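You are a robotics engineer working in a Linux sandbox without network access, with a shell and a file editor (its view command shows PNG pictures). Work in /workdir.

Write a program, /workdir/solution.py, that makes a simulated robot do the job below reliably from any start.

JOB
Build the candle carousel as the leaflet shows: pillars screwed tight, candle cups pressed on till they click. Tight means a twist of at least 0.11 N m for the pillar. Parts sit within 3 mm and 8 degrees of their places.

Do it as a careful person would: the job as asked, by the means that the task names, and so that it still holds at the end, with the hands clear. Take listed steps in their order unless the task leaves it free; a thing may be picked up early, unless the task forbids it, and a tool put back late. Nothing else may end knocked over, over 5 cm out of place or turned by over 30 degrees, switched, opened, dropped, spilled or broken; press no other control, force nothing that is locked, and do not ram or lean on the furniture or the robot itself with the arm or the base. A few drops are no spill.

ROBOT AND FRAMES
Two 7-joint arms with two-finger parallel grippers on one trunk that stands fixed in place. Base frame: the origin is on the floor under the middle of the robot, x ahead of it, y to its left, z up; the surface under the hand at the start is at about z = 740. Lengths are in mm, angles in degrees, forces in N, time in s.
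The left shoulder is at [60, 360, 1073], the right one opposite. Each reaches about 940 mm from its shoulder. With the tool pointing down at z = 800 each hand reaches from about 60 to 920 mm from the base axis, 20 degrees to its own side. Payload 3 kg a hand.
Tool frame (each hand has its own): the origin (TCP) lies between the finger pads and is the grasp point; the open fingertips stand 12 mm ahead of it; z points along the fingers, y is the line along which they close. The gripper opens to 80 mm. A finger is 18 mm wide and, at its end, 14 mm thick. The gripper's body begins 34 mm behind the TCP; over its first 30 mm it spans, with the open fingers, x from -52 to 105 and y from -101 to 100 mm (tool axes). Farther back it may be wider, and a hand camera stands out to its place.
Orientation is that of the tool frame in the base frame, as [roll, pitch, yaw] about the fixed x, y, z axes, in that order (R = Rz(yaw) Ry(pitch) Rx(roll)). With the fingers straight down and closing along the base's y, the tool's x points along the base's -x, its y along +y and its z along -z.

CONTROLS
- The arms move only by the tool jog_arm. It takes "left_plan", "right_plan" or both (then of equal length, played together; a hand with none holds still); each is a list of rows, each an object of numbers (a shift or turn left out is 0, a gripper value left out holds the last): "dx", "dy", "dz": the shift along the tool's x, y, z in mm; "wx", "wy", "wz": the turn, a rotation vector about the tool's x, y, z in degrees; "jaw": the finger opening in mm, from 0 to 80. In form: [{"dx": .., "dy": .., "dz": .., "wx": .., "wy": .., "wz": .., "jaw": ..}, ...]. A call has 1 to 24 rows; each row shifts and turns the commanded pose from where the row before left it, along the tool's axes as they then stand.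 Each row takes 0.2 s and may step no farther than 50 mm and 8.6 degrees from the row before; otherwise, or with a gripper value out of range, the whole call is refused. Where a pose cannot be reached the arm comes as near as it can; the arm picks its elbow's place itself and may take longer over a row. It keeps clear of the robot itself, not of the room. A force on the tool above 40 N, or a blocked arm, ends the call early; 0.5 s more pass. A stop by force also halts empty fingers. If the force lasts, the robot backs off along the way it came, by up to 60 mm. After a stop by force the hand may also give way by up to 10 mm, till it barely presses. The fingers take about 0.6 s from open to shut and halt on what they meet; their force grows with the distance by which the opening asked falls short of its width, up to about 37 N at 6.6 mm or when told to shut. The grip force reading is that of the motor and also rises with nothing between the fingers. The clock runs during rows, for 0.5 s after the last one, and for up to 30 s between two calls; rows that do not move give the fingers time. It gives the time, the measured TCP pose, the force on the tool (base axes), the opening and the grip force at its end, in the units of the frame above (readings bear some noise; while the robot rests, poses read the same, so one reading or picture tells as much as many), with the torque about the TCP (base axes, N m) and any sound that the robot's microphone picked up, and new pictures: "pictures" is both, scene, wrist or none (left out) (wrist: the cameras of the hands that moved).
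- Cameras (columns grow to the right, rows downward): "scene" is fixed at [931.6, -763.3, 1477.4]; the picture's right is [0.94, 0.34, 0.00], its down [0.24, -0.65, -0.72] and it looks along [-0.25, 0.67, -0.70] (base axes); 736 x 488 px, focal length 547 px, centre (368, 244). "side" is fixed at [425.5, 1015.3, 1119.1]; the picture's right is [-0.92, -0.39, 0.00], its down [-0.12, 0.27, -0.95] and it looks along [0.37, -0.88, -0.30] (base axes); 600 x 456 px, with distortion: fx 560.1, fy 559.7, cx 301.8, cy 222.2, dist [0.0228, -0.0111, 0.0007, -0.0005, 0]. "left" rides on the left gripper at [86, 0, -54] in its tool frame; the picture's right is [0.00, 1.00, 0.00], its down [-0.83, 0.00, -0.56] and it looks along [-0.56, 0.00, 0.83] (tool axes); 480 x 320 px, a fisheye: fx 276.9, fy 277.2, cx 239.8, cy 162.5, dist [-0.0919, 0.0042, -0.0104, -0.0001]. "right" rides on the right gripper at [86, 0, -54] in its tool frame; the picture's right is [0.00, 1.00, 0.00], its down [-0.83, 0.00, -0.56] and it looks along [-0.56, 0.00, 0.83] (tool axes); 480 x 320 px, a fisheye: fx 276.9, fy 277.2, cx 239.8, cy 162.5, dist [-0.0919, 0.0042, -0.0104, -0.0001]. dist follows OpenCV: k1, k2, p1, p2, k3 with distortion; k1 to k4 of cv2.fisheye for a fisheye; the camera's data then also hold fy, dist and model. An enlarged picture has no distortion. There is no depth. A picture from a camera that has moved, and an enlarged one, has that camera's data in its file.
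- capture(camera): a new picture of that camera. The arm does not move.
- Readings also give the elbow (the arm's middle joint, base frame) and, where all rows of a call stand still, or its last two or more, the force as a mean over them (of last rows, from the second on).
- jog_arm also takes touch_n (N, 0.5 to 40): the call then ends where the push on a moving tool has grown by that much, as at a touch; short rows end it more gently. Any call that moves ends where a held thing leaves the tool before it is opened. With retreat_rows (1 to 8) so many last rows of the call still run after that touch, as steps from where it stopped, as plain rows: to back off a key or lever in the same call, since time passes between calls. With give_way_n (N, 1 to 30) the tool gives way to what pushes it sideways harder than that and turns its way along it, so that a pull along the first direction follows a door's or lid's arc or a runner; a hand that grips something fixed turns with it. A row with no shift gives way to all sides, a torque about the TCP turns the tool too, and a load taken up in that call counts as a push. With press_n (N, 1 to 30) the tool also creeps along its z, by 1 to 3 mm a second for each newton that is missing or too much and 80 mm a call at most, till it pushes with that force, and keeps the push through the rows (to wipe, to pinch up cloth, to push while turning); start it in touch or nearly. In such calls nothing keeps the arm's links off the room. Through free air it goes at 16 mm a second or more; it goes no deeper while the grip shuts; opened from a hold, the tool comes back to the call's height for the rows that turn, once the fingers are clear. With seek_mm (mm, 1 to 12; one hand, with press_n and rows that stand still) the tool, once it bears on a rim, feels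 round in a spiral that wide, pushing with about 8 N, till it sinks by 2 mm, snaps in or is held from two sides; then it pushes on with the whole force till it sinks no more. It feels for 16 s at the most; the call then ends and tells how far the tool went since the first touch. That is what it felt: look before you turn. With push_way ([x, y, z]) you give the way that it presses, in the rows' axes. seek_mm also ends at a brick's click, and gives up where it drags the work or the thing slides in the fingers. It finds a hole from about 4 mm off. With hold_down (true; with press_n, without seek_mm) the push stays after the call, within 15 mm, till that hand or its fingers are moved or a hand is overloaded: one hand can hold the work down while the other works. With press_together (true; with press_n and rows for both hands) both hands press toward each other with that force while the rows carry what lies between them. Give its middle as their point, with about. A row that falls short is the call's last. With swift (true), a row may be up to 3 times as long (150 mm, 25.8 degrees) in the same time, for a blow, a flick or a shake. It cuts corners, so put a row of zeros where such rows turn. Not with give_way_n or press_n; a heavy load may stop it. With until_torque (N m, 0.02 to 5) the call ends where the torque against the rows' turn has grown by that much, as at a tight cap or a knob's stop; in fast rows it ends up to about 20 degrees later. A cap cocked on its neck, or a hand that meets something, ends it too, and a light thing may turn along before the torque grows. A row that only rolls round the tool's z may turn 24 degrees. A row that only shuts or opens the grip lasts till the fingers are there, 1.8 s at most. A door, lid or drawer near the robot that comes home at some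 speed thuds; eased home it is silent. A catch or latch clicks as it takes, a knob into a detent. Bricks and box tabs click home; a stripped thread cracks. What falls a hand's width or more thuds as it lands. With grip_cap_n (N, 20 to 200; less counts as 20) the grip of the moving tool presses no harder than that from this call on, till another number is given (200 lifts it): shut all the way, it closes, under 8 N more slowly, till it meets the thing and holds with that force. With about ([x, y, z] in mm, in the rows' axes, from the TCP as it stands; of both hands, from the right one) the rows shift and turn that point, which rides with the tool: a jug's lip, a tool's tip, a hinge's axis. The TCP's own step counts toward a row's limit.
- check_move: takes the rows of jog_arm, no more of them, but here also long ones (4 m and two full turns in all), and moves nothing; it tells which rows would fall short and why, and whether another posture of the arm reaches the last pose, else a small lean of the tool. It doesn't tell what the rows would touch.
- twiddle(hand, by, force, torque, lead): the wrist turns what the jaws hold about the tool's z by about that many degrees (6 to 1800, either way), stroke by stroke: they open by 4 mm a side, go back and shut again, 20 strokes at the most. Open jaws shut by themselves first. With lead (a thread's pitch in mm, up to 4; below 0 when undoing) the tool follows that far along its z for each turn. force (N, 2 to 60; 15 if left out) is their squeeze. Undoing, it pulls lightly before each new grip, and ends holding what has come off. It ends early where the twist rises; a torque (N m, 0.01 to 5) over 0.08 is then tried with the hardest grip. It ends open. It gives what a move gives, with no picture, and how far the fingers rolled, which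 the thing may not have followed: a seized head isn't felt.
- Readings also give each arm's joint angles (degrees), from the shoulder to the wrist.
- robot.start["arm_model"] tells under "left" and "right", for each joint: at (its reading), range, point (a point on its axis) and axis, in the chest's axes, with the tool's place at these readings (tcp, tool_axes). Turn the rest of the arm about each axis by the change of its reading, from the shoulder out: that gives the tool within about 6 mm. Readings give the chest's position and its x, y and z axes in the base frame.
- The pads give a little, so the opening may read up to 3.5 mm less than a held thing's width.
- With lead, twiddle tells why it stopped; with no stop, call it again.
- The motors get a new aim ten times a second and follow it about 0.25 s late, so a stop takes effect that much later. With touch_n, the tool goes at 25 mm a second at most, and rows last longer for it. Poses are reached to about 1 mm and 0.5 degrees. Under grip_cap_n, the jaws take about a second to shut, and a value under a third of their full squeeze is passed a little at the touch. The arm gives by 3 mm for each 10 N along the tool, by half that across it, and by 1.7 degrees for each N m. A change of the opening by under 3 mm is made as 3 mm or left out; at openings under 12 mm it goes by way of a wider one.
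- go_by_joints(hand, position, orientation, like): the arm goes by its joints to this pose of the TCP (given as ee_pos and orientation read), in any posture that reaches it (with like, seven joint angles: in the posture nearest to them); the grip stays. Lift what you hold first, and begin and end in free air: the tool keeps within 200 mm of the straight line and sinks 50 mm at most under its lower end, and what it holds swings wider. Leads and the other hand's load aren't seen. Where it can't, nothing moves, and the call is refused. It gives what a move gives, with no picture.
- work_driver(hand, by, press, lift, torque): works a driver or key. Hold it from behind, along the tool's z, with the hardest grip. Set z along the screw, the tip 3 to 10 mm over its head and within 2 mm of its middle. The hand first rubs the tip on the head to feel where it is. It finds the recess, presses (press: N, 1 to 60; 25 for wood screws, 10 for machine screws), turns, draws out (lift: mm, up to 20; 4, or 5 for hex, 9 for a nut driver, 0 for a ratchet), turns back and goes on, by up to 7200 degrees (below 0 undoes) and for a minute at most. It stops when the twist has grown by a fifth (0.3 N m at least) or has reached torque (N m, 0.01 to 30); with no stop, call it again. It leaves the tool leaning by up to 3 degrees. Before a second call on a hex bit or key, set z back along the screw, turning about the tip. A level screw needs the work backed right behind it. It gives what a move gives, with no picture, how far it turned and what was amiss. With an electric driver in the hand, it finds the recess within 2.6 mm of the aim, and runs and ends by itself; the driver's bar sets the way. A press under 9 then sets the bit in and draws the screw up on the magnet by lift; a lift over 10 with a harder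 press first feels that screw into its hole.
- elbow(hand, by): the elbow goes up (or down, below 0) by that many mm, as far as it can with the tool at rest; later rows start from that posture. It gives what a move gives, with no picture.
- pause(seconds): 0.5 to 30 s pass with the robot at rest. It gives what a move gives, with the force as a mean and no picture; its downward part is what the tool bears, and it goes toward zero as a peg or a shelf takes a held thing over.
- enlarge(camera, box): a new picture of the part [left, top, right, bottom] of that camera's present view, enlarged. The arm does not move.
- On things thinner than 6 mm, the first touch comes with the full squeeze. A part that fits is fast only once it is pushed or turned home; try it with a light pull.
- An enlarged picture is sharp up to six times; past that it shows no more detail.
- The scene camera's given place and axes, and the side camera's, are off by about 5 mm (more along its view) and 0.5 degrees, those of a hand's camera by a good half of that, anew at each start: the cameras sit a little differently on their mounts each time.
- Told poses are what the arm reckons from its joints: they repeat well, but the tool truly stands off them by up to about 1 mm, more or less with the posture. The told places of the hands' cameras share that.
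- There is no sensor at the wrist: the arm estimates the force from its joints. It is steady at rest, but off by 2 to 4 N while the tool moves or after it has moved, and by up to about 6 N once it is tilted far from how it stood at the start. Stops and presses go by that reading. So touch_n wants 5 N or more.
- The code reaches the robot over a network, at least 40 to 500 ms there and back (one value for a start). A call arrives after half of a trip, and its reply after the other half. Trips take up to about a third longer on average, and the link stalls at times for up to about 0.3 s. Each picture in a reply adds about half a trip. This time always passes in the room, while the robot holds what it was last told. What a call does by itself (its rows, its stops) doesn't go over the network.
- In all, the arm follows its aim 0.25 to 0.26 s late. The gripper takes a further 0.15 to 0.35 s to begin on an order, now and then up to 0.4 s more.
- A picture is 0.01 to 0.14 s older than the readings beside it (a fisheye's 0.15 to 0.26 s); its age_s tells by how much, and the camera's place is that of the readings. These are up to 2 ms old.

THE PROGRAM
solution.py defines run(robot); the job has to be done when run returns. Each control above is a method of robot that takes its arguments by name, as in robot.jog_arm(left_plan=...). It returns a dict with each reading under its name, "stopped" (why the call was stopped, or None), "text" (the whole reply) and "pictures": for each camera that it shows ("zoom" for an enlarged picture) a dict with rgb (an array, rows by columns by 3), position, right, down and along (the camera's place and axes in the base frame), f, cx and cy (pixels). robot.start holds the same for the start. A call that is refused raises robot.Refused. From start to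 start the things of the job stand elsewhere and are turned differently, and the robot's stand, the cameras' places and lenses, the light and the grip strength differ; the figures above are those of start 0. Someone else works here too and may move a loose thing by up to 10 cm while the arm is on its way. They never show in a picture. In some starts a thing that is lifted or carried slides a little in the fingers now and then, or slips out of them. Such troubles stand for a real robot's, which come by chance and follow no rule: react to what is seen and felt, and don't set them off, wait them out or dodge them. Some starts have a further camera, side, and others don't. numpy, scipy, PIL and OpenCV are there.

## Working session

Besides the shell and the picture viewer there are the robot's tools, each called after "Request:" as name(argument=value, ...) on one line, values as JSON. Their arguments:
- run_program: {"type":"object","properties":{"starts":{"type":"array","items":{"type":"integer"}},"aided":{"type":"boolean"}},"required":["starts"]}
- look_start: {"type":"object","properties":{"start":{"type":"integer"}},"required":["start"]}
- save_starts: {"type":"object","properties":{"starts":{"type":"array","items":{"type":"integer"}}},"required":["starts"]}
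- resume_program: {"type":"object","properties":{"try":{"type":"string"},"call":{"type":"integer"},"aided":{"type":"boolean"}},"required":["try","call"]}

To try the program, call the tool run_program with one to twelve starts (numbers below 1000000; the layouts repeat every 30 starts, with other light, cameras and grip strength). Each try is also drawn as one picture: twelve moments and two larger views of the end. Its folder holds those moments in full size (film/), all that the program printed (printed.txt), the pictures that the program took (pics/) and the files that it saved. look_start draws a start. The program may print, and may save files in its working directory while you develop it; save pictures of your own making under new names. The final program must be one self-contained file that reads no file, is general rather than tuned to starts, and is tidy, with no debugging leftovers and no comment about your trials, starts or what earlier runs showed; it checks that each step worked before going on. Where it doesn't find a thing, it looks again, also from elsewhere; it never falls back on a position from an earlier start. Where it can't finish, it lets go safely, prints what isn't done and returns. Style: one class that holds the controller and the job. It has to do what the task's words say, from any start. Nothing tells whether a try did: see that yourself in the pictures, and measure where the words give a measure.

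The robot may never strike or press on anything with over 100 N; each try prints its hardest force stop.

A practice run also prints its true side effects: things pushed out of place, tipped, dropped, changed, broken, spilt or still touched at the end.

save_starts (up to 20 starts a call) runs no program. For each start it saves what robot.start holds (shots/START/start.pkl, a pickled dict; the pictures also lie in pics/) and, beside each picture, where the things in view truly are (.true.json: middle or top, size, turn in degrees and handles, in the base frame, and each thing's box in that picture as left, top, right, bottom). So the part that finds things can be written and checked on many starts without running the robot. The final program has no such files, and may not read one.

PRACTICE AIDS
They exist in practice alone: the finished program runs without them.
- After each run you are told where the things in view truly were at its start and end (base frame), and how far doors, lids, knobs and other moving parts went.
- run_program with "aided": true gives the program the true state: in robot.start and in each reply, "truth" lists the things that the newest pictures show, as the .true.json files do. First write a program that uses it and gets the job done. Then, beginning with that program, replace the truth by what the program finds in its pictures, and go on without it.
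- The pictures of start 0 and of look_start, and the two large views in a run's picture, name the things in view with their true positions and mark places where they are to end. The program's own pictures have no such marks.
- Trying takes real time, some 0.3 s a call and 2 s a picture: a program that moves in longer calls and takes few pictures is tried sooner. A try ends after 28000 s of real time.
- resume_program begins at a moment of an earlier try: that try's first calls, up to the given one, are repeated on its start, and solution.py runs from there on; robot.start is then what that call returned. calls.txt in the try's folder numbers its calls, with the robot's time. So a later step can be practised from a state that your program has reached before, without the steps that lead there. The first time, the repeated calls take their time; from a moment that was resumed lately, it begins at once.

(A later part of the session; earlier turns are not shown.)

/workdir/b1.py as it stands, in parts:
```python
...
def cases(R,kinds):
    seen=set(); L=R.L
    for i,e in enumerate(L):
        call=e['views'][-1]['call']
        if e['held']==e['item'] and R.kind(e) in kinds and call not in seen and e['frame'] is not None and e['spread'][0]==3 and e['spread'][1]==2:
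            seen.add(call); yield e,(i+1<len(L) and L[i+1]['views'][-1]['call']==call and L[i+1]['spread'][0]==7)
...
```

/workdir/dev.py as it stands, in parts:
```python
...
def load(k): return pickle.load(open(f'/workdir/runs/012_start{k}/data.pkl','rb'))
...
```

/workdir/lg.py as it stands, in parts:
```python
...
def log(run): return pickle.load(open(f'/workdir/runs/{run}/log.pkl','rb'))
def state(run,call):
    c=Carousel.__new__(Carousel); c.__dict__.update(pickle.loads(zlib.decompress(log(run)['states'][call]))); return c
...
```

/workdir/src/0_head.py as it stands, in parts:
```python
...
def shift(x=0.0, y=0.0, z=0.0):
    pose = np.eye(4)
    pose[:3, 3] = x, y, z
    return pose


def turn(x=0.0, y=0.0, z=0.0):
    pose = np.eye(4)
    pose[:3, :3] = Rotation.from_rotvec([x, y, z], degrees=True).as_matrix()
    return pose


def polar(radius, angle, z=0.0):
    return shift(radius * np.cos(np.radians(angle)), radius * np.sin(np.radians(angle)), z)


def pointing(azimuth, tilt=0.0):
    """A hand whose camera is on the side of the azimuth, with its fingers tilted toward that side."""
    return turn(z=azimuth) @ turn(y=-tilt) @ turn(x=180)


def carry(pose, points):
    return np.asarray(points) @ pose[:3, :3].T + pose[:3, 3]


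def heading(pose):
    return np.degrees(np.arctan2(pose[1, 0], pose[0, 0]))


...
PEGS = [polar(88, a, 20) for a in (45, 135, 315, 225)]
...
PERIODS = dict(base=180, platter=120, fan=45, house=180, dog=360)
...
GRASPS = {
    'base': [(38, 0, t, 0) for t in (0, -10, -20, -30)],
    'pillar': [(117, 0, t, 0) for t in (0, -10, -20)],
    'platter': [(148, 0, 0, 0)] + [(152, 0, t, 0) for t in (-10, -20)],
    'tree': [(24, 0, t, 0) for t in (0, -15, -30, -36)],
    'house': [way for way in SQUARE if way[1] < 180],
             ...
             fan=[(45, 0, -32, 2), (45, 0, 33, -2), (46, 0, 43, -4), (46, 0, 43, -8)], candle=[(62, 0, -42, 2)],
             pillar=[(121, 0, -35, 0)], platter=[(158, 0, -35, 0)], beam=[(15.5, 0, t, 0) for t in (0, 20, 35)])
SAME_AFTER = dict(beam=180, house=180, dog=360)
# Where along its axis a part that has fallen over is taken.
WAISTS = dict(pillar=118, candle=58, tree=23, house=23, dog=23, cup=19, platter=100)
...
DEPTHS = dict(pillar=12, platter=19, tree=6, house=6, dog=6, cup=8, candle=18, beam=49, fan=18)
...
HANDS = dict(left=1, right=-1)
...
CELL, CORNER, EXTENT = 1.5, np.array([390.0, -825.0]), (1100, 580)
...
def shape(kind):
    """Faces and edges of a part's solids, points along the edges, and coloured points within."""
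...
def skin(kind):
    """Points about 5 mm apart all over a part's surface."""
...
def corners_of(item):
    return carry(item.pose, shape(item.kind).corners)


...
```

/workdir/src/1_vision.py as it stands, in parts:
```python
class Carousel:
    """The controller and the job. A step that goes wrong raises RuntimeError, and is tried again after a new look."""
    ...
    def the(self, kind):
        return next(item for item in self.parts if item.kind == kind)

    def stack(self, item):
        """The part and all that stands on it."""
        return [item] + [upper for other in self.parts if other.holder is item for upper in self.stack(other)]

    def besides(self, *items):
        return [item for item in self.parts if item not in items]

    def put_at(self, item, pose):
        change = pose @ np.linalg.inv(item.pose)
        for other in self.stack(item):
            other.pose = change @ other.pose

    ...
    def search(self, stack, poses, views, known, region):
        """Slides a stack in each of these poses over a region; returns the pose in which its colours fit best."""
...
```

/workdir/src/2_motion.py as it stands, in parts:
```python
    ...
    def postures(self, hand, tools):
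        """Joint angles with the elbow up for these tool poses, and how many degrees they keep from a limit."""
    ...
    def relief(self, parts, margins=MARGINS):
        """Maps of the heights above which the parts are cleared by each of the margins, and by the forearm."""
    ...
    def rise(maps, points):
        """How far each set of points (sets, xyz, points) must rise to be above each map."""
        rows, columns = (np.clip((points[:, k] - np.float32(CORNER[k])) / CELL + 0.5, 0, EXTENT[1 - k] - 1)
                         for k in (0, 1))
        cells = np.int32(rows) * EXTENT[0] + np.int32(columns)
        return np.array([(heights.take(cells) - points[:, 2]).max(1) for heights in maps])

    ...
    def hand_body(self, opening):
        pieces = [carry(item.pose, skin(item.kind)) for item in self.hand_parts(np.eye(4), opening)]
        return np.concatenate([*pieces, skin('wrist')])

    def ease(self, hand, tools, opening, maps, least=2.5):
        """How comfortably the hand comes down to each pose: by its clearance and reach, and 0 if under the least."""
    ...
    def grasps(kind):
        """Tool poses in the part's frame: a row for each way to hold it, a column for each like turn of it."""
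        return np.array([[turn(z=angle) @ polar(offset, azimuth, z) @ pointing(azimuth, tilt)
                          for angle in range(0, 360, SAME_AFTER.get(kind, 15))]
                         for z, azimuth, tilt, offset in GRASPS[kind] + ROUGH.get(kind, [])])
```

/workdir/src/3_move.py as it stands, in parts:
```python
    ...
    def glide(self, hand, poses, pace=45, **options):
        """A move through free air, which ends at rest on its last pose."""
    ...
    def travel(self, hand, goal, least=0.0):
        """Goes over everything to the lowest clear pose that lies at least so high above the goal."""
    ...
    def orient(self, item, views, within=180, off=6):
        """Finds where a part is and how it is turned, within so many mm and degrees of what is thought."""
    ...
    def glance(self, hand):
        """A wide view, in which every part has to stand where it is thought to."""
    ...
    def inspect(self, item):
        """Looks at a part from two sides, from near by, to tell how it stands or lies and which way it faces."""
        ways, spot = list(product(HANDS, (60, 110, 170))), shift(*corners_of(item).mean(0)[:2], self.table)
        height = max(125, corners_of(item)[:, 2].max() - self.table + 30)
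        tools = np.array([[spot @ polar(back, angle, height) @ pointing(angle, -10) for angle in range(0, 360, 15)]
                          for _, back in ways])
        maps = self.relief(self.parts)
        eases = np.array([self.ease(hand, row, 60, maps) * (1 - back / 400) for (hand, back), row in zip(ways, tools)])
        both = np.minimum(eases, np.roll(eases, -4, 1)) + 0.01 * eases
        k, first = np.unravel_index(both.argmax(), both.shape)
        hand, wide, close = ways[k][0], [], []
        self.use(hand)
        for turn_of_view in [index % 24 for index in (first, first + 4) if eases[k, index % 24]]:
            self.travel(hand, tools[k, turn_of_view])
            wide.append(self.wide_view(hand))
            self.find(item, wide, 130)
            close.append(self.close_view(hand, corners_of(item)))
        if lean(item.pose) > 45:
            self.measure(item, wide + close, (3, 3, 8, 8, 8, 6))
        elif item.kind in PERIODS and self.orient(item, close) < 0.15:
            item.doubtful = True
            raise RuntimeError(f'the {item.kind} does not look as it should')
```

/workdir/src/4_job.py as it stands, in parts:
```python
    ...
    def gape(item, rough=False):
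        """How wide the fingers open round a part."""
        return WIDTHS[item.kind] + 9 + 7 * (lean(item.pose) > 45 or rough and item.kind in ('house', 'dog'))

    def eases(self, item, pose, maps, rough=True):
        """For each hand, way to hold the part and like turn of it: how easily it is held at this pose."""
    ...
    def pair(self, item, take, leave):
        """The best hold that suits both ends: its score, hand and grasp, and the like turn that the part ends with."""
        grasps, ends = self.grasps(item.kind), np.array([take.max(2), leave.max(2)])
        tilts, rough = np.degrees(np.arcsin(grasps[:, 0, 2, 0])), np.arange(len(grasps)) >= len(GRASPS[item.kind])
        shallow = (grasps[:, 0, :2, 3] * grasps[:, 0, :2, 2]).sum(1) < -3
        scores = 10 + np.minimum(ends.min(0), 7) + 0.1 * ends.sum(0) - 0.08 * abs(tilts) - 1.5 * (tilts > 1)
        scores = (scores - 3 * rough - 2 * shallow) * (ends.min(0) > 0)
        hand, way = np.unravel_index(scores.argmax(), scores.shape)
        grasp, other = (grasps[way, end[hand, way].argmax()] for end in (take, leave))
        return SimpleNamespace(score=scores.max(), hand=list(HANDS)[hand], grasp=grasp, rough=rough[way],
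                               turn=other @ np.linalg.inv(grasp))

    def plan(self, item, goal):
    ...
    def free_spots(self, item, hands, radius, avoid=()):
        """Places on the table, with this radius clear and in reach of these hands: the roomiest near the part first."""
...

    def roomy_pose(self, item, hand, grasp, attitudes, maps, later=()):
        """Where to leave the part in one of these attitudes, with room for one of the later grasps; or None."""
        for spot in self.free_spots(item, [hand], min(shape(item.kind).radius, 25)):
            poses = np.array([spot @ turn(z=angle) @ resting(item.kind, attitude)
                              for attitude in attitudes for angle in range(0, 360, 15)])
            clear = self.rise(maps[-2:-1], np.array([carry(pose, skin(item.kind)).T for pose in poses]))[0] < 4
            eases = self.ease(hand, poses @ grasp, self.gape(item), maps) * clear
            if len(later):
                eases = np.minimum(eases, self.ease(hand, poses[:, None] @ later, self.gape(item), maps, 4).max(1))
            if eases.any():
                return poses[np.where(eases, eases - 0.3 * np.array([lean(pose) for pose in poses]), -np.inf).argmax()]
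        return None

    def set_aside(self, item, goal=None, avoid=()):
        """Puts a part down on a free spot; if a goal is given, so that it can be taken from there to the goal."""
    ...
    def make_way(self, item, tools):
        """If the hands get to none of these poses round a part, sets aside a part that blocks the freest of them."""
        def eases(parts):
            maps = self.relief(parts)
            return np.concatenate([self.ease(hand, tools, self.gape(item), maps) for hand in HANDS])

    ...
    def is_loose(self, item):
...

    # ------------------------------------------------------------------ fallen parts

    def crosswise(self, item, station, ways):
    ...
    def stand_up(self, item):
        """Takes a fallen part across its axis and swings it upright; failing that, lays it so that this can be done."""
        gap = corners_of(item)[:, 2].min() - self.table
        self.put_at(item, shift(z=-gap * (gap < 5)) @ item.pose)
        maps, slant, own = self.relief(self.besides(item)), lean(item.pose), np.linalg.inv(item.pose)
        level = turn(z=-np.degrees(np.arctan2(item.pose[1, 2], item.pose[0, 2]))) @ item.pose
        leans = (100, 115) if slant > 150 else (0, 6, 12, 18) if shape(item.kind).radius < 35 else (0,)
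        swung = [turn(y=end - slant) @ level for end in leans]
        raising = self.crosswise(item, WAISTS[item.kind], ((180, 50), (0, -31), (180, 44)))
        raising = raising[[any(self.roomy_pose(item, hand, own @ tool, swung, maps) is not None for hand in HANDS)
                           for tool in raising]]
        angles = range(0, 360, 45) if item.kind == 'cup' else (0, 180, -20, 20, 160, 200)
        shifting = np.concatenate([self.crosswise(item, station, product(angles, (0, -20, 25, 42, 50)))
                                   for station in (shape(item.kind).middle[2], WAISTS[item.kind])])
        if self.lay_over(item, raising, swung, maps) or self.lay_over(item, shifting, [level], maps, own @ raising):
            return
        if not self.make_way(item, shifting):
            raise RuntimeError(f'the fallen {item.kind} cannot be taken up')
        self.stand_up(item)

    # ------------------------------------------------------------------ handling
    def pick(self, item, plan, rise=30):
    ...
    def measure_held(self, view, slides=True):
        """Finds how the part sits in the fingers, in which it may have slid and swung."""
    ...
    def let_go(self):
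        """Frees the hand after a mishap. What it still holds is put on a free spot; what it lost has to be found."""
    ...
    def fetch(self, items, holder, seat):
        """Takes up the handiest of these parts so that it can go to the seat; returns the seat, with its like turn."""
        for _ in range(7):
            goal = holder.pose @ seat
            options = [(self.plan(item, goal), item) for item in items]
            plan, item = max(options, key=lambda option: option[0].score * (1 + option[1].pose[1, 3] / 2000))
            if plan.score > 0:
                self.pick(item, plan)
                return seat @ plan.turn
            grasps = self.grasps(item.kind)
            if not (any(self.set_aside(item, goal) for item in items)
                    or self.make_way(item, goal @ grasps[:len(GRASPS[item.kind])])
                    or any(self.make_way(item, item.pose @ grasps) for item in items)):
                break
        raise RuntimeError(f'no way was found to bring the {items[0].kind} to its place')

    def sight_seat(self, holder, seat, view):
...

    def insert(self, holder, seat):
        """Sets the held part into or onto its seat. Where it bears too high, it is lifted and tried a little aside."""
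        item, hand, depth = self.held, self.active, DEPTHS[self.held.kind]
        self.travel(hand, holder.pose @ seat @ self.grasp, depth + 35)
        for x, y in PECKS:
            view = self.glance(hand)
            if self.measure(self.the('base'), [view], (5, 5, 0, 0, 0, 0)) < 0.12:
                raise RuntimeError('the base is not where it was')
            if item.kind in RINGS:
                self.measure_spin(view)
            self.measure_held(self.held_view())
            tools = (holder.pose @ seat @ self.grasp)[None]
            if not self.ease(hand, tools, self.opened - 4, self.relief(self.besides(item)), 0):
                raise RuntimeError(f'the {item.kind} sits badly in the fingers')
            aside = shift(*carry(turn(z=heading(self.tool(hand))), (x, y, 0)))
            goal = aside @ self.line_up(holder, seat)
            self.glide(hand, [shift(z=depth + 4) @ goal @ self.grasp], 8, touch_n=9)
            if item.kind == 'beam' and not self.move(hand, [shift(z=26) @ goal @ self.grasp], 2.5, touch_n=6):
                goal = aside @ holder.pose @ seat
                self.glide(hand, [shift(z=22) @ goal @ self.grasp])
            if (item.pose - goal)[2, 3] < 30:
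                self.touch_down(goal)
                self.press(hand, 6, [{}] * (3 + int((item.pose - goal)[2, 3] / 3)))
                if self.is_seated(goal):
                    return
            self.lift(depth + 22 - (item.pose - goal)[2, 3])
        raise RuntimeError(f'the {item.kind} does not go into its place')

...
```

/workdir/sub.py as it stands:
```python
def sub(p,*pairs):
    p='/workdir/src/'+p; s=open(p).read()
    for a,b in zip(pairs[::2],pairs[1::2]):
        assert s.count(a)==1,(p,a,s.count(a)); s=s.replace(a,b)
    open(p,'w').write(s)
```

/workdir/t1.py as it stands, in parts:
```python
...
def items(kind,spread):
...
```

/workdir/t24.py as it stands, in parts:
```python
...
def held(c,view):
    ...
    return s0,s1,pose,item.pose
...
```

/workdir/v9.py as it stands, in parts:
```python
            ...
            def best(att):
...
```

```bash
cd /workdir; cat dev.py; cat > st2.py <<'P'
from lg import *
import re,collections
rng=np.random.default_rng(0)
runs={}
for f in sorted(glob.glob('runs/0[23]*/printed.txt')):
    r=f.split('/')[1]; s=int(r.split('start')[1]); t=open(f).read()
    if int(r[:3])>=21 and t.startswith('#0 ') and '===== fan' in t: runs[s%30]=r
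print(len(runs),sorted(runs))
stat=collections.defaultdict(lambda:[0,0,0]); cases=[]
for k,r in sorted(runs.items()):
    t=open(f'runs/{r}/printed.txt').read(); S=log(r)['states']; done=set()
    for m in re.finditer(r'#(\d+) t\d+ ===== (\w+)',t):
        kind,call=m[2],int(m[1])
        if kind not in('platter','tree','house','dog','cup','beam','fan'): continue
        pk=re.search(r'PICK %s \w+ score \S+ az \S+ tilt \S+ \(([-\d.]+) ([-\d.]+)'%kind,t[m.end():])
        if not pk: continue
        c=Carousel.__new__(Carousel); c.__dict__.update(pickle.loads(zlib.decompress(S[call])))
        xy=np.array([float(pk[1]),float(pk[2])])
        its=[p for p in c.parts if p.kind==kind and c.is_loose(p)]
        if not its: continue
        item=min(its,key=lambda p:np.linalg.norm(p.pose[:2,3]-xy))
        if item.serial in done: continue
        done.add(item.serial)
        fixed=[p for p in c.besides(item) if not c.is_loose(p) or p.holder]
        maps=c.relief(fixed); allm=c.relief(c.besides(item))[1]; empty=c.relief([])
        for a in range(0,360,30):
            pose=polar(rng.uniform(50,95),a+rng.uniform(0,30))@item.pose
            P=carry(pose,skin(kind)); cell=((P[:,:2]-CORNER)/2/CELL).astype(int)
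            if (cell<0).any() or (cell>=c.inland.shape).any() or c.inland[tuple(cell.T)].min()<5: continue
            if c.rise([allm],P.T[None])[0,0]>2: continue
            stat[kind][0]+=1
            if not c.eases(item,pose,maps).any():
                far=not c.eases(item,pose,empty).any(); stat[kind][1+far]+=1
                cases.append((r,call,item.serial,kind,pose,far))
for k,v in stat.items(): print(k,v,'%.1f%%'%(100*(v[1]+v[2])/v[0]))
pickle.dump(cases,open('cases.pkl','wb'))
P
time python3 st2.py
```

```text
import pickle,glob,numpy as np,cv2,time
exec(''.join(open(f).read() for f in sorted(glob.glob('/workdir/src/[0-8]_*.py'))))
part=new_part
from rect import tile,save
C=Carousel.__new__(Carousel)
KS=(30,31,32,34,37,42,44,49,51,54,55,56)
def load(k): return pickle.load(open(f'/workdir/runs/012_start{k}/data.pkl','rb'))
def T44(pR):
    T=np.eye(4);T[:3,3]=pR[0];T[:3,:3]=pR[1];return T
def draw(view,parts,screens=(),sc=1,gamma=.7,crop=False):
    im=(255*(view.rgb/255.)**gamma).astype(np.uint8); im=cv2.resize(im,None,fx=sc,fy=sc,interpolation=cv2.INTER_CUBIC)
    P,n=C.outline(view,parts,screens); uv=(C.project(view,P)+.5)*sc-.5
    for u,v in uv: im[int(round(v)),int(round(u))]=(0,255,255)
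    if crop and len(uv):
        a=np.maximum(uv.min(0)-15,0).astype(int);b=(uv.max(0)+15).astype(int); im=im[a[1]:b[1],a[0]:b[0]]
    return im
KIND={'carousel base':'base','carousel platter':'platter','dog figure':'dog','doghouse figure':'house','fir tree figure':'tree','crossbeam':'beam','fan wheel':'fan','red candle':'candle','pillar':'pillar','candle cup':'cup'}
def tpart(t):
    p=shift(t['centre'][0],t['centre'][1],t['foot_top_z'][0])@turn(z=t['yaw']); k=KIND[t['name']]
    return part(k,p@shift(-2) if k=='dog' else p)
from scipy.spatial import cKDTree
def refine(kind,build,par,items,sig=None,iters=6,first=True):
    """items: list of dict(parts,views,spread,frame,screens); joint GN over shape parameters"""
    names=list(par); x0=np.array([par[n] for n in names],float); x=x0.copy(); sg=np.array([(sig or {}).get(n,1.) for n in names])
    def setp(x): SOLIDS[kind]=build(SimpleNamespace(**dict(zip(names,x)))); shape.cache_clear()
    for it in items: it['o']=[p.pose for p in it['parts']]; it.setdefault('screens',()); it.setdefault('frame',it['parts'][0].pose)
    for k in range(iters):
        setp(x); Q=[]
        for it in items:
            for p,o in zip(it['parts'],it['o']): p.pose=o
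            it['q']=C.fit(it['parts'],it['views'],it['spread'],it['screens'],it['frame']); Q.append(it['q'])
            it['tr']=C.traces(it['views'],it['parts'],it['screens'],it['frame'],np.array(it['spread'],float),None); it['J']=[[] for _ in it['tr']]
        for j in range(len(x)):
            y=x.copy(); y[j]+=.1; setp(y)
            for it in items:
                for (v,px,n,f),J in zip(it['tr'],it['J']):
                    P2,n2=C.outline(v,it['parts'],it['screens']); p2=C.project(v,P2)
                    e=lambda p,n:np.c_[p,15*(n[:,0]**2-n[:,1]**2),30*n.prod(1)]
                    d,i=cKDTree(e(p2,n2)).query(e(px,n)); m=n+n2[i]*np.sign((n*n2[i]).sum(1))[:,None]; m/=np.linalg.norm(m,axis=1)[:,None]
                    dd=((p2[i]-px)*m).sum(1); J.append(np.where((d<6)&(np.abs(dd)>.01),dd,0)*10)
        A=np.diag(1/sg**2); b=(x0-x)/sg**2; w0=[4,3,2,1.5][min(k,3)] if first else 1.5
        for it in items:
            n_=len(x); M=np.zeros((n_+6,n_+6)); M[n_:,n_:]=4*np.eye(6); r=np.zeros(n_+6)
            D=np.linalg.inv(it['frame'])@it['parts'][0].pose@np.linalg.inv(it['o'][0])@it['frame']
            it['step']=np.r_[D[:3,3],Rotation.from_matrix(D[:3,:3]).as_rotvec(degrees=True)]
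            r[n_:]=-4*it['step']/np.maximum(it['spread'],1e-6)*(np.array(it['spread'])>0)
            for (v,px,n,f),J in zip(it['tr'],it['J']):
                g,c=C.nearest_edges(v,px,n,w0); w=.3*c/(1+(g/w0)**2)**2
                R=np.c_[np.array(J).T,np.einsum('ni,nij->nj',n,f)]; M+=(R.T*w)@R; r+=(R.T*w)@g
            K=M[:n_,n_:]@np.linalg.inv(M[n_:,n_:]); A+=M[:n_,:n_]-K@M[n_:,:n_]; b+=r[:n_]-K@r[n_:]
        x+=np.clip(np.linalg.solve(A,b),-1,1)
    setp(x); print(kind,'q',np.round([np.min(Q),np.mean(Q)],2),{n:round(float(v),2) for n,v in zip(names,x)})
    return dict(zip(names,x))
def calib(pics,T,w=80):
    V=[C.make_view(p) for p in pics]; H=C.hand_parts(T,w); o=H[0].pose; F=V[0].camera
    q=C.fit(H[:2],V,(6,6,11,0,0,.6),H[2:],F); return np.linalg.inv(F)@o@np.linalg.inv(H[0].pose)@F,q
def sview(s,cal): return C.make_view(s['pic'],cal,C.hand_parts(T44(s['pose']),s['opening']))

_s=pickle.load(open('/workdir/shots/0/start.pkl','rb')); C.arms=_s['arm_model']; C.chest=shift(*_s['chest position']); C.table=740
22 [0, 2, 4, 5, 6, 8, 9, 10, 11, 13, 15, 16, 18, 19, 20, 21, 22, 24, 25, 27, 28, 29]
platter [167, 0, 0] 0.0%
tree [206, 11, 24] 17.0%
house [177, 3, 0] 1.7%
dog [177, 13, 5] 10.2%
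cup [751, 14, 13] 3.6%
beam [206, 0, 0] 0.0%
fan [260, 0, 17] 6.5%
real	8m7.052s
user	7m52.154s
sys	0m8.589s
```

```bash
cd /workdir; for r in 022_start154 027_start185 027_start199 028_start187; do echo "== $r"; grep -n -B14 '!!!!! .*sits badly' runs/$r/printed.txt | grep -E 'PICK|HELD|!!!!!|touch|opening' | cut -c1-170; done; ls runs/029_start214/pics | grep png | awk -F_ '$1>330 && $1<560' | tr '\n' ' '
```

```text
== 022_start154
385-   #364 right {'touch_n': 6} [723.4, -15.5, 792.2] F [0.8, -1.2, 0.4] Mz 0.08 w 20.7 row 6 (right hand): the force on the tool changed by as much as was asked; the co
386-#364 t910   touch 3.5 off [-0.2 -0.5] [-0.6  0. ] az 43
398-#371 t922   HELD cup (725.4 -16.6 794.0 | -107.3 l6.4) d [1.6 1.4 3.9] err 1.6 -0.6 -0.0
399:#371 t922 !!!!! the cup sits badly in the fingers
== 027_start185
227-#224 t582   HELD house (695.3 -492.8 770.6 | 120.4 l0.0) d [ 0.8 -2.3  0.9] err 0.3 1.2 0.1 yaw 0.4
228-#224 t582   opening 20.0 34.4 joints [-21.4, 55.3, 4.4, 74.3, 19.9, 78.9, -146.9]
234-#227 t588   HELD house (662.4 -57.3 919.9 | 72.5 l0.3) d [-1.2 -0.1 -0.2] err -0.7 0.7 0.4 yaw 0.5
235:#227 t588 !!!!! the house sits badly in the fingers
== 027_start199
284-#292 t708 PICK dog left score 13.6 az 93 tilt -30 (657.1 254.2 740.0 | -177.2 l0.0)
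289-#300 t724   HELD dog (654.5 250.1 770.7 | 179.4 l9.3) d [-2.2 -3.4  0.6] err -0.4 -1.0 0.8 yaw -0.6
290-#300 t724   opening 18.7 34.9 joints [-37.3, 47.2, 42.9, 114.8, -0.5, 29.8, -94.2]
296-#305 t733   HELD dog (643.5 27.7 860.3 | -166.9 l0.0) d [-0.1  0.3 -0.1] err -0.4 -1.7 -0.2 yaw 0.1
297:#305 t733 !!!!! the dog sits badly in the fingers
== 028_start187
215-#344 t956 PICK tree right score 13.6 az -105 tilt -30 (613.8 -366.8 740.0 | 0.1 l0.0)
221-#351 t972   HELD tree (608.4 -365.0 771.0 | 0.1 l0.0) d [-2.3  1.1  0.6] err -0.6 2.0 1.0
222-#351 t972   opening 22.1 32.4 joints [-33.0, 32.4, 27.8, 126.5, 37.2, 25.8, -118.1]
228-#355 t980   HELD tree (655.7 -45.3 853.2 | -1.8 l0.1) d [-0.6 -1.9 -0.3] err -0.2 0.7 0.2
229:#355 t980 !!!!! the tree sits badly in the fingers
331_zoom.png 334_left.png 335_zoom.png 337_zoom.png 343_zoom.png 347_left.png 354_right.png 358_zoom.png 362_right.png 363_zoom.png 364_zoom.png 367_zoom.png 373_right.png 375_left.png 379_right.png 383_left.png 388_right.png 389_zoom.png 391_right.png 392_zoom.png 396_right.png 400_zoom.png 402_right.png 403_zoom.png 404_zoom.png 406_zoom.png 412_right.png 415_left.png 418_right.png 421_left.png 425_right.png 426_zoom.png 429_right.png 430_zoom.png 433_right.png 437_zoom.png 439_right.png 440_zoom.png 441_zoom.png 443_zoom.png 449_right.png 453_left.png 456_right.png 459_left.png 463_right.png 464_zoom.png 466_right.png 467_zoom.png 471_right.png 475_zoom.png 477_right.png 478_zoom.png 480_zoom.png 490_right.png 494_right.png 499_zoom.png 502_right.png 503_zoom.png 505_zoom.png 515_right.png 519_right.png 524_zoom.png 527_right.png 528_zoom.png 530_zoom.png 540_right.png 543_right.png 547_zoom.png 551_right.png 552_zoom.png 554_zoom.png 
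```

```bash
cd /workdir; grep -n "def set_aside" -A24 src/*.py | head -40; grep -n "set_aside" src/*.py; cat rect.py | head -30; cat mont.py
```

```text
src/4_job.py:63:    def set_aside(self, item, goal=None, avoid=()):
src/4_job.py-64-        """Puts a part down on a free spot; if a goal is given, so that it can be taken from there to the goal."""
src/4_job.py-65-        maps = self.relief(self.besides(item))
src/4_job.py-66-        take = self.eases(item, item.pose, maps)
src/4_job.py-67-        leave = take if goal is None else self.eases(item, goal, maps, False)
src/4_job.py-68-        if not take.any() or not leave.any():
src/4_job.py-69-            return False
src/4_job.py-70-        hands = [hand for hand, *ends in zip(HANDS, take, leave) if all(end.any() for end in ends)][-1:] or HANDS
src/4_job.py-71-        for spot in self.free_spots(item, hands, np.hypot(*shape(item.kind).corners.T[:2]).max(), avoid):
src/4_job.py-72-            options = []
src/4_job.py-73-            for angle in range(0, SAME_AFTER.get(item.kind, 15), 30):
src/4_job.py-74-                between = self.eases(item, spot @ turn(z=angle), maps)
src/4_job.py-75-                first = self.pair(item, take, between)
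src/4_job.py-76-                second = self.pair(item, between, between if goal is None else leave)
src/4_job.py-77-                options.append((first.score * second.score, first, spot @ turn(z=angle) @ first.turn))
src/4_job.py-78-            score, first, pose = max(options, key=lambda option: option[0])
src/4_job.py-79-            if score > 0:
src/4_job.py-80-                self.pick(item, first)
src/4_job.py-81-                self.set_down(pose, heading(pose @ first.grasp))
src/4_job.py-82-                if item.kind in ('house', 'dog'):
src/4_job.py-83-                    self.orient(item, [self.close_view(first.hand, corners_of(item))], 30, 3)
src/4_job.py-84-                return True
src/4_job.py-85-        return False
src/4_job.py-86-
src/4_job.py-87-    def make_way(self, item, tools):
src/4_job.py:63:    def set_aside(self, item, goal=None, avoid=()):
src/4_job.py:102:        return any(self.set_aside(other, avoid=(tool, tool @ shift(z=-170)))
src/4_job.py:291:            if not (any(self.set_aside(item, goal) for item in items)
src/4_job.py:433:                    if self.set_aside(item) or not self.make_way(item, item.pose @ self.grasps(item.kind)):
src/4_job.py:442:                if item.kind in GRASPS and not item.holder and not self.set_aside(item):
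import numpy as np, cv2
from xlib import project
def rect(c,P,w,h,s,top=False,grid=10,ztab=740):
    P=np.array(P,float)
    if top: e1=np.array([0,-1.,0]); e2=np.array([1.,0,0])
    else:
        d=P-c['position']; d[2]=0; d/=np.linalg.norm(d); e1=np.array([d[1],-d[0],0]); e2=np.array([0,0,1.])
    a=(np.arange(int(w*s))/s-w/2); b=(h/2-np.arange(int(h*s))/s)
    Q=P+a[None,:,None]*e1+b[:,None,None]*e2
    uv=project(c,Q.reshape(-1,3)).reshape(len(b),len(a),2).astype(np.float32)-0.5
    im=cv2.remap(c['rgb'],uv[...,0],uv[...,1],cv2.INTER_CUBIC)
    im=(255*(im/255.)**0.75).astype(np.uint8)
    o=im.copy(); z0=0 if top else P[2]-ztab
    for g in np.arange(-300,300,grid):
        u=int(round((g+w/2)*s)); v=int(round((h/2-(g-z0))*s))
        cv2.line(o,(u,0),(u,len(b)),(0,255,255),1); cv2.line(o,(0,v),(len(a),v),(0,255,255),1)
        cv2.putText(im,str(g),(2,v-2),0,.35,(255,255,255),1);cv2.putText(o,str(g),(2,v-2),0,.35,(255,255,255),1)
    return cv2.addWeighted(im,.75,o,.25,0)
def tile(ims,W):
    rows=[];cur=[];x=0
    for i in ims:
        if x+i.shape[1]>W and cur: rows.append(cur);cur=[];x=0
        cur.append(i);x+=i.shape[1]+4
    rows.append(cur)
    H=sum(max(i.shape[0] for i in r)+4 for r in rows); M=np.zeros((H,W,3),np.uint8);y=0
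    for r in rows:
        x=0
        for i in r: M[y:y+i.shape[0],x:x+i.shape[1]]=i[:,:W]; x+=i.shape[1]+4
        y+=max(i.shape[0] for i in r)+4
    return M
import sys, numpy as np
from PIL import Image, ImageDraw
out=sys.argv[1]; cols=int(sys.argv[2]); sc=float(sys.argv[3]); fs=sys.argv[4:]
ims=[Image.open(f).convert('RGB') for f in fs]
ims=[i.resize((int(i.width*sc),int(i.height*sc)),Image.LANCZOS) if sc!=1 else i for i in ims]
w=max(i.width for i in ims);h=max(i.height for i in ims)
rows=(len(ims)+cols-1)//cols
M=Image.new('RGB',(w*cols,h*rows))
for k,i in enumerate(ims):
    ImageDraw.Draw(i).text((3,3),'/'.join(fs[k].split('/')[-3:]).replace('/pics','').replace('.png',''),fill=(255,255,0))
    M.paste(i,(k%cols*w,k//cols*h))
M.save(out)
```

```bash
cd /workdir; P=runs/029_start214/pics; python3 mont.py /tmp/m.png 4 0.66 $P/396_right.png $P/400_zoom.png $P/402_right.png $P/403_zoom.png $P/433_right.png $P/437_zoom.png $P/439_right.png $P/440_zoom.png $P/471_right.png $P/475_zoom.png $P/477_right.png $P/478_zoom.png; for k in 362 402 439 477; do python3 -c "
import json;j=json.load(open('$P/${k}_right.json'));print($k,j['position'],j['along'],j['right'])"; done
```

```text
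362 [667.6, -78.5, 942.0] [0.1903, 0.5204, -0.8325] [-0.9399, 0.3416, -0.0014]
402 [668.7, -73.7, 945.2] [0.205, 0.5215, -0.8283] [-0.9346, 0.3555, -0.0075]
439 [666.6, -73.7, 942.6] [0.2051, 0.5248, -0.8261] [-0.936, 0.352, -0.0088]
477 [667.4, -74.9, 943.8] [0.1977, 0.5357, -0.821] [-0.9366, 0.3504, 0.0031]
```

View /tmp/m.png

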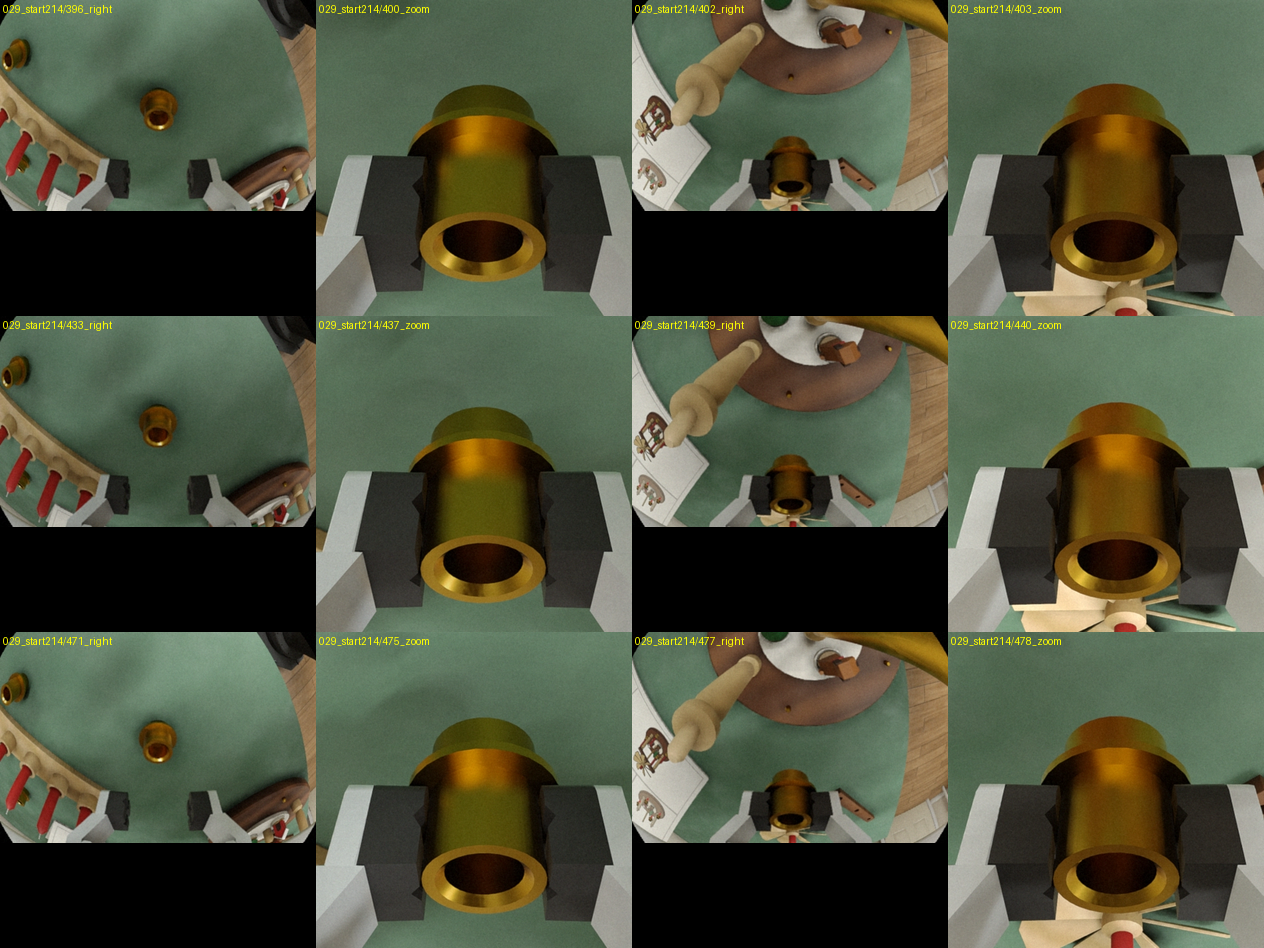

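```bash
cd /workdir; cat > r1.py <<'P'
from lg import *
c=state('030_start214',303); b=c.the('base'); print(b.pose[:3,3],heading(b.pose))
for hd in (8,10,12):
  c.put_at(b,shift(650,-66,740)@turn(z=hd))
  cup=[p for p in c.parts if p.kind=='cup'][0]; maps=c.relief(c.besides(cup)); goal=b.pose@PEGS[0]
  E=c.eases(cup,goal,maps,False); G=c.grasps('cup')
  for w in range(6): print(hd,GRASPS['cup'][w],[(int(heading(goal@G[w,k])),round(E[1,w,k],1)) for k in range(24) if E[1,w,k]>0])
  for az in (-118,-114,-110,-106,-102):
    t=shift(*goal[:3,3])@shift(z=26.5)@pointing(az,-10)
    T=np.array([polar(d,az)@t for d in (-3,-1.5,0,1.5,3)])
    print('  az',az,c.ease('right',T,29,maps,0).round(1),c.postures('right',T)[1].round(0),c.postures('right',shift(z=110)@T)[1].round(0))
P
python3 r1.py
```

```text
[648.19704368 -71.5695742  740.        ] 3.6059819162966438
8 (24.5, 0, 0, 0) [(-112, np.float64(3.0))]
8 (26.5, 0, -10, 0) [(53, np.float64(2.9)), (113, np.float64(2.8))]
8 (26.5, 0, -20, 0) []
8 (26.5, 0, -30, 0) []
8 (26.5, 0, 15, 0) [(-112, np.float64(3.0))]
8 (26.5, 0, 30, 0) []
  az -118 [0. 0. 0. 0. 0.] [35. 35. 35. 35. 35.] [44. 44. 44. 44. 44.]
  az -114 [0. 0. 0. 0. 0.] [36. 36. 36. 36. 35.] [45. 45. 45. 45. 44.]
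  az -110 [0. 0. 0. 0. 0.] [37. 37. 37. 37. 36.] [46. 46. 46. 45. 45.]
  az -106 [0. 0. 0. 0. 0.] [38. 38. 38. 37. 37.] [47. 47. 46. 46. 46.]
  az -102 [0. 0. 0. 0. 0.] [39. 39. 39. 38. 38.] [48. 47. 47. 47. 47.]
10 (24.5, 0, 0, 0) [(-110, np.float64(3.0))]
10 (26.5, 0, -10, 0) [(115, np.float64(2.8))]
10 (26.5, 0, -20, 0) []
10 (26.5, 0, -30, 0) []
10 (26.5, 0, 15, 0) [(-110, np.float64(3.0))]
10 (26.5, 0, 30, 0) []
  az -118 [0. 0. 0. 0. 0.] [35. 35. 35. 35. 34.] [44. 44. 44. 44. 43.]
  az -114 [0. 0. 0. 0. 0.] [36. 36. 36. 35. 35.] [45. 45. 45. 44. 44.]
  az -110 [0. 0. 0. 0. 0.] [37. 37. 36. 36. 36.] [46. 45. 45. 45. 45.]
  az -106 [0. 0. 0. 0. 0.] [38. 37. 37. 37. 37.] [46. 46. 46. 46. 46.]
  az -102 [0. 0. 0. 0. 0.] [39. 38. 38. 38. 38.] [47. 47. 47. 47. 47.]
12 (24.5, 0, 0, 0) [(-108, np.float64(3.0))]
12 (26.5, 0, -10, 0) [(117, np.float64(2.8))]
12 (26.5, 0, -20, 0) [(117, np.float64(2.7))]
12 (26.5, 0, -30, 0) []
12 (26.5, 0, 15, 0) [(-108, np.float64(3.0))]
12 (26.5, 0, 30, 0) []
  az -118 [0. 0. 0. 0. 0.] [35. 35. 35. 34. 34.] [44. 44. 44. 43. 43.]
  az -114 [0. 0. 0. 0. 0.] [36. 36. 35. 35. 35.] [45. 44. 44. 44. 44.]
  az -110 [0. 0. 0. 0. 0.] [37. 36. 36. 36. 36.] [45. 45. 45. 45. 45.]
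  az -106 [0. 0. 0. 0. 0.] [37. 37. 37. 37. 37.] [46. 46. 46. 46. 46.]
  az -102 [0. 0. 0. 0. 0.] [38. 38. 38. 38. 38.] [47. 47. 47. 47. 47.]
```

```bash
cd /workdir; cat > r2.py <<'P'
from lg import *
from scipy.spatial import cKDTree
c=state('030_start214',303); b=c.the('base')
c.put_at(b,shift(650,-66,740)@turn(z=10))
cup=[p for p in c.parts if p.kind=='cup'][0]; maps=c.relief(c.besides(cup)); goal=b.pose@PEGS[0]
obs=[(p.kind,carry(p.pose,skin(p.kind))) for p in c.stack(b)]
def clear(T,op):
    B=carry(T,c.hand_body(op)); best=(99,'')
    S=np.concatenate([B+(0,0,z) for z in range(0,120,3)]); tr=cKDTree(S)
    for k,P in obs:
        if k=='base': continue
        d,i=tr.query(P); j=d.argmin()
        if d[j]<best[0]: best=(d[j],k,carry(np.linalg.inv(T),B[i[j]%len(B)]).round(0))
    return best
for az in (-118,-114,-110,-106,-102):
    t=shift(*goal[:3,3])@shift(z=24.5)@pointing(az,0)
    T=np.array([polar(d,az)@t for d in (-3,-1.5,0,1.5,3)])
    print('  az',az,c.ease('right',T,29,maps,0).round(1),[('%.1f'%q[0],q[1],q[2].tolist()) for q in [clear(x,29) for x in T[::2]]])
t=shift(*goal[:3,3])@shift(z=24.5)@pointing(-110,0)
print([c.ease('right',(shift(z=z)@t)[None],29,maps,0)[0].round(1) for z in (-3,-2,-1,0,1,2)])
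print([c.ease('right',(t@shift(y=z))[None],29,maps,0)[0].round(1) for z in (-3,-2,-1,0,1,2)])
P
python3 r2.py
```

```text
  az -118 [0. 0. 0. 0. 0.] [('0.6', 'platter', [94.0, 14.0, -55.0]), ('0.6', 'platter', [89.0, 7.0, -85.0]), ('0.5', 'platter', [80.0, 10.0, -84.0])]
  az -114 [0. 0. 0. 0. 0.] [('0.5', 'platter', [92.0, 14.0, -83.0]), ('0.4', 'platter', [83.0, 14.0, -77.0]), ('0.8', 'platter', [79.0, 14.0, -71.0])]
  az -110 [3.  3.  3.  3.  1.5] [('5.2', 'platter', [89.0, 14.0, -85.0]), ('5.3', 'platter', [88.0, 14.0, -52.0]), ('3.7', 'pillar', [36.0, -29.0, -100.0])]
  az -106 [4.5 4.5 4.5 3.  1.5] [('8.3', 'pillar', [38.0, -26.0, -100.0]), ('5.8', 'pillar', [38.0, -26.0, -100.0]), ('3.3', 'pillar', [38.0, -26.0, -100.0])]
  az -102 [7.5 4.5 4.5 3.  1.5] [('8.4', 'pillar', [41.0, -22.0, -100.0]), ('5.8', 'pillar', [41.0, -22.0, -100.0]), ('3.3', 'pillar', [41.0, -22.0, -100.0])]
[np.float64(0.0), np.float64(3.0), np.float64(3.0), np.float64(3.0), np.float64(3.0), np.float64(3.0)]
[np.float64(3.0), np.float64(3.0), np.float64(3.0), np.float64(3.0), np.float64(1.5), np.float64(1.5)]
```

```bash
cd /workdir; cp -r src src_bak5; cat > /tmp/ed.py <<'P'
import sys; sys.path.insert(0,'/workdir')
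from sub import sub
sub('0_head.py',
"""             pillar=[(121, 0, -35, 0)], platter=[(158, 0, -35, 0)], beam=[(15.5, 0, t, 0) for t in (0, 20, 35)])
""","""             pillar=[(121, 0, -35, 0)], platter=[(158, 0, -35, 0)],
             beam=[(16.5, 0, t, x) for t in (0, 20, 33, 43) for x in (0, -72)])
""")
sub('4_job.py',
"""                               turn=other @ np.linalg.inv(grasp))
""","""                               turn=other @ np.linalg.inv(grasp), leave=leave)
""",
'''    def set_aside(self, item, goal=None, avoid=()):
        """Puts a part down on a free spot; if a goal is given, so that it can be taken from there to the goal."""
        maps = self.relief(self.besides(item))
        take = self.eases(item, item.pose, maps)
        leave = take if goal is None else self.eases(item, goal, maps, False)
        if not take.any() or not leave.any():
            return False
        hands = [hand for hand, *ends in zip(HANDS, take, leave) if all(end.any() for end in ends)][-1:] or HANDS
        for spot in self.free_spots(item, hands, np.hypot(*shape(item.kind).corners.T[:2]).max(), avoid):
            options = []
            for angle in range(0, SAME_AFTER.get(item.kind, 15), 30):
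                between = self.eases(item, spot @ turn(z=angle), maps)
                first = self.pair(item, take, between)
                second = self.pair(item, between, between if goal is None else leave)
                options.append((first.score * second.score, first, spot @ turn(z=angle) @ first.turn))
''','''    def set_aside(self, item, wanted=None, avoid=()):
        """Puts a part down on a free spot; if the eases at a goal are given, so that it can be taken on to there."""
        maps = self.relief(self.besides(item))
        take = self.eases(item, item.pose, maps)
        leave = take if wanted is None else wanted
        if not take.any() or not leave.any():
            return False
        hands = [hand for hand, *ends in zip(HANDS, take, leave) if all(end.any() for end in ends)][-1:] or HANDS
        radius = np.hypot(*shape(item.kind).corners.T[:2]).max()
        for spot in self.free_spots(item, hands, min(radius, 25) if len(hands) > 1 else radius, avoid):
            options = []
            for pose in [spot @ turn(z=angle) for angle in range(0, SAME_AFTER.get(item.kind, 15), 30)]:
                between = self.eases(item, pose, maps) * self.has_room(skin(item.kind), [pose], maps[-2])[0]
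                first = self.pair(item, take, between)
                second = self.pair(item, between, between if wanted is None else leave)
                options.append((first.score * second.score, first, pose @ first.turn))
''',
"""            clear = self.rise(maps[-2:-1], np.array([carry(pose, skin(item.kind)).T for pose in poses]))[0] < 4
            eases = self.ease(hand, poses @ grasp, self.gape(item), maps) * clear
""","""            eases = self.ease(hand, poses @ grasp, self.gape(item), maps)
            eases *= self.has_room(skin(item.kind), poses, maps[-2])
""",
"""    def roomy_pose(self,""",'''    def has_room(self, points, poses, heights):
        """At which of these poses on the table the points of a part keep clear of the things on a map."""
        return self.rise([heights], np.array([carry(pose, points).T for pose in poses]))[0] < 4

    def roomy_pose(self,''',
"""    # ------------------------------------------------------------------ fallen parts
""",'''    # ------------------------------------------------------------------ fallen and stranded parts
''',
"""        if not self.make_way(item, shifting):
            raise RuntimeError(f'the fallen {item.kind} cannot be taken up')
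        self.stand_up(item)
""",'''        if self.make_way(item, shifting):
            self.stand_up(item)
        elif not self.rake(item):
            raise RuntimeError(f'the fallen {item.kind} cannot be taken up')

    def strokes(self, item, beam):
        """The ways to push a part sideways with the beam's far end: a score, the beam's poses and the hands' eases."""
        maps, by_its_end = self.relief(self.besides(item, beam)), self.grasps('beam')[..., 0, 3] < -60
        spot, height = shift(*corners_of(item).mean(0)[:2], self.table), 27 if item.kind == 'fan' else 3
        for angle, side, length in product(range(-90, 91, 10), (-1, 1), (60, 100, 140)):
            path = np.array([spot @ turn(z=angle) @ shift(y=-side * way) for way in np.linspace(0, length, 6)])
            points = carry(np.linalg.inv(path[0]) @ item.pose, skin(item.kind))
            behind = shift(-60, side * ((side * points[points[:, 2] > height, 1]).max() + 19), height)
            if self.has_room(np.r_[points, carry(behind, skin('beam'))], path[1:], maps[1]).all():
                eases = np.min([self.eases(beam, pose, maps) for pose in path @ behind], 0) * by_its_end
                if eases.any() and self.has_room(skin('beam'), path[:1] @ behind, maps[1])[0]:
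                    holds = self.eases(item, shift(*path[-1, :3, 3]) @ turn(z=heading(item.pose)), maps)
                    yield min(eases.max(), 5) * np.count_nonzero(holds) ** 0.5, path @ behind, eases

    def rake(self, item):
        """Draws a part that no hand gets to nearer, with the crossbeam. Returns whether there was a way."""
        beam = self.the('beam')
        score, path, eases = max(self.strokes(item, beam), key=lambda stroke: stroke[0], default=(0, None, None))
        for _ in range(3 * (score > 0 and item is not beam)):
            plan = self.pair(beam, self.eases(beam, beam.pose, self.relief(self.besides(beam))), eases)
            if plan.score > 0:
                self.pick(beam, plan)
                self.travel(plan.hand, path[0] @ plan.turn @ self.grasp, 40)
                self.measure_held(self.glance(plan.hand))
                item.doubtful = True
                self.glide(plan.hand, path[[0, -1, -2]] @ plan.turn @ self.grasp, 5, touch_n=9)
                self.put_at(item, shift(*(path[-1] - path[0])[:3, 3]) @ item.pose)
                self.let_go()
                return True
            if not (self.set_aside(beam, eases) or self.make_way(beam, beam.pose @ self.grasps('beam'))):
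                break
        return False
''',
"""            if not (any(self.set_aside(item, goal) for item in items)
""","""            if not (any(self.set_aside(item, plan.leave) for plan, item in options)
""",
"""        raise RuntimeError(f'no way was found to bring the {items[0].kind} to its place')
""","""        if not self.eases(item, item.pose, self.relief(self.besides(item))).any() and self.rake(item):
            raise RuntimeError(f'the {item.kind} had to be raked nearer')
        raise RuntimeError(f'no way was found to bring the {item.kind} to its place')
""",
'''    def insert(self, holder, seat):
        """Sets the held part into or onto its seat. Where it bears too high, it is lifted and tried a little aside."""
        item, hand, depth = self.held, self.active, DEPTHS[self.held.kind]
''','''    def room_at(self, goals):
        """How easily the hand, as it now holds its part, brings it down to each of these poses."""
        return self.ease(self.active, goals @ self.grasp, self.opened - 4, self.relief(self.besides(self.held)), 0)

    def insert(self, holder, seat):
        """Sets the held part into or onto its seat. Where it bears too high, it is lifted and tried a little aside."""
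        item, hand, depth = self.held, self.active, DEPTHS[self.held.kind]
        if item.kind not in SAME_AFTER:
            angles = np.arange(-12, 13, 2)
            room = np.minimum(self.room_at(holder.pose @ seat @ [turn(z=angle) for angle in angles]), 7)
            seat = seat @ turn(z=angles[np.argmax(np.convolve(room, (1, 2, 1), 'same') - abs(angles) / 20)])
''',
"""            tools = (holder.pose @ seat @ self.grasp)[None]
            if not self.ease(hand, tools, self.opened - 4, self.relief(self.besides(item)), 0):
                raise RuntimeError(f'the {item.kind} sits badly in the fingers')
""","""            if not self.room_at((holder.pose @ seat)[None]):
                raise RuntimeError(f'the way the {item.kind} sits in the fingers leaves the hand no room')
""",
"""        elif item.kind in PERIODS and self.orient(item, close) < 0.15:""","""        elif close and item.kind in PERIODS and self.orient(item, close) < 0.15:""")
P
python3 /tmp/ed.py; grep -n "def inspect" src/*.py
cat > r3.py <<'P'
from lg import *
import collections
cases=pickle.load(open('cases.pkl','rb')); a,b=int(sys.argv[1]),int(sys.argv[2])
for n,(r,call,serial,kind,pose,far) in list(enumerate(cases))[a::b]:
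    c=state(r,call); item=[p for p in c.parts if p.serial==serial][0]; item.pose=pose; t=time.time()
    S=list(c.strokes(item,c.the('beam')))
    d=min(np.hypot(pose[0,3]-60,pose[1,3]-s*360) for s in (1,-1))
    best=max(S,key=lambda s:s[0],default=None)
    print(n,r,call,kind,pose[:2,3].round(),'d%.0f'%d,'far' if far else 'blocked','strokes',len(S),'good',sum(s[0]>0 for s in S),best and ('%.1f'%best[0],round(heading(best[1][0])),(best[1][-1]-best[1][0])[:2,3].round()),'%.0fs'%(time.time()-t),flush=True)
P
(python3 r3.py 0 4 > /tmp/r3a.txt 2>&1 &) ; timeout 560 python3 r3.py 1 4 > /tmp/r3b.txt 2>&1; cat /tmp/r3a.txt /tmp/r3b.txt
```

```text
src/3_move.py:236:    def inspect(self, item):
Traceback (most recent call last):
  File "/workdir/r3.py", line 6, in <module>
    S=list(c.strokes(item,c.the('beam')))
           ^^^^^^^^^
AttributeError: 'Carousel' object has no attribute 'strokes'
Traceback (most recent call last):
  File "/workdir/r3.py", line 6, in <module>
    S=list(c.strokes(item,c.the('beam')))
           ^^^^^^^^^
AttributeError: 'Carousel' object has no attribute 'strokes'Traceback (most recent call last):
  File "/tmp/ed.py", line 8, in <module>
    sub('4_job.py',
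    ~~~^^^^^^^^^^^^
    """                               turn=other @ np.linalg.inv(grasp))
    ^^^^^^^^^^^^^^^^^^^^^^^^^^^^^^^^^^^^^^^^^^^^^^^^^^^^^^^^^^^^^^^^^^^^
    ...<116 lines>...
    """,
    ^^^^
    """        elif item.kind in PERIODS and self.orient(item, close) < 0.15:""","""        elif close and item.kind in PERIODS and self.orient(item, close) < 0.15:""")
    ^^^^^^^^^^^^^^^^^^^^^^^^^^^^^^^^^^^^^^^^^^^^^^^^^^^^^^^^^^^^^^^^^^^^^^^^^^^^^^^^^^^^^^^^^^^^^^^^^^^^^^^^^^^^^^^^^^^^^^^^^^^^^^^^^^^^^^^^^^^^^^^^^^^^^^^^^^^^^^^^^^^^
  File "/workdir/sub.py", line 4, in sub
    assert s.count(a)==1,(p,a,s.count(a)); s=s.replace(a,b)
           ^^^^^^^^^^^^^
AssertionError: ('/workdir/src/4_job.py', '        elif item.kind in PERIODS and self.orient(item, close) < 0.15:', 0)
```

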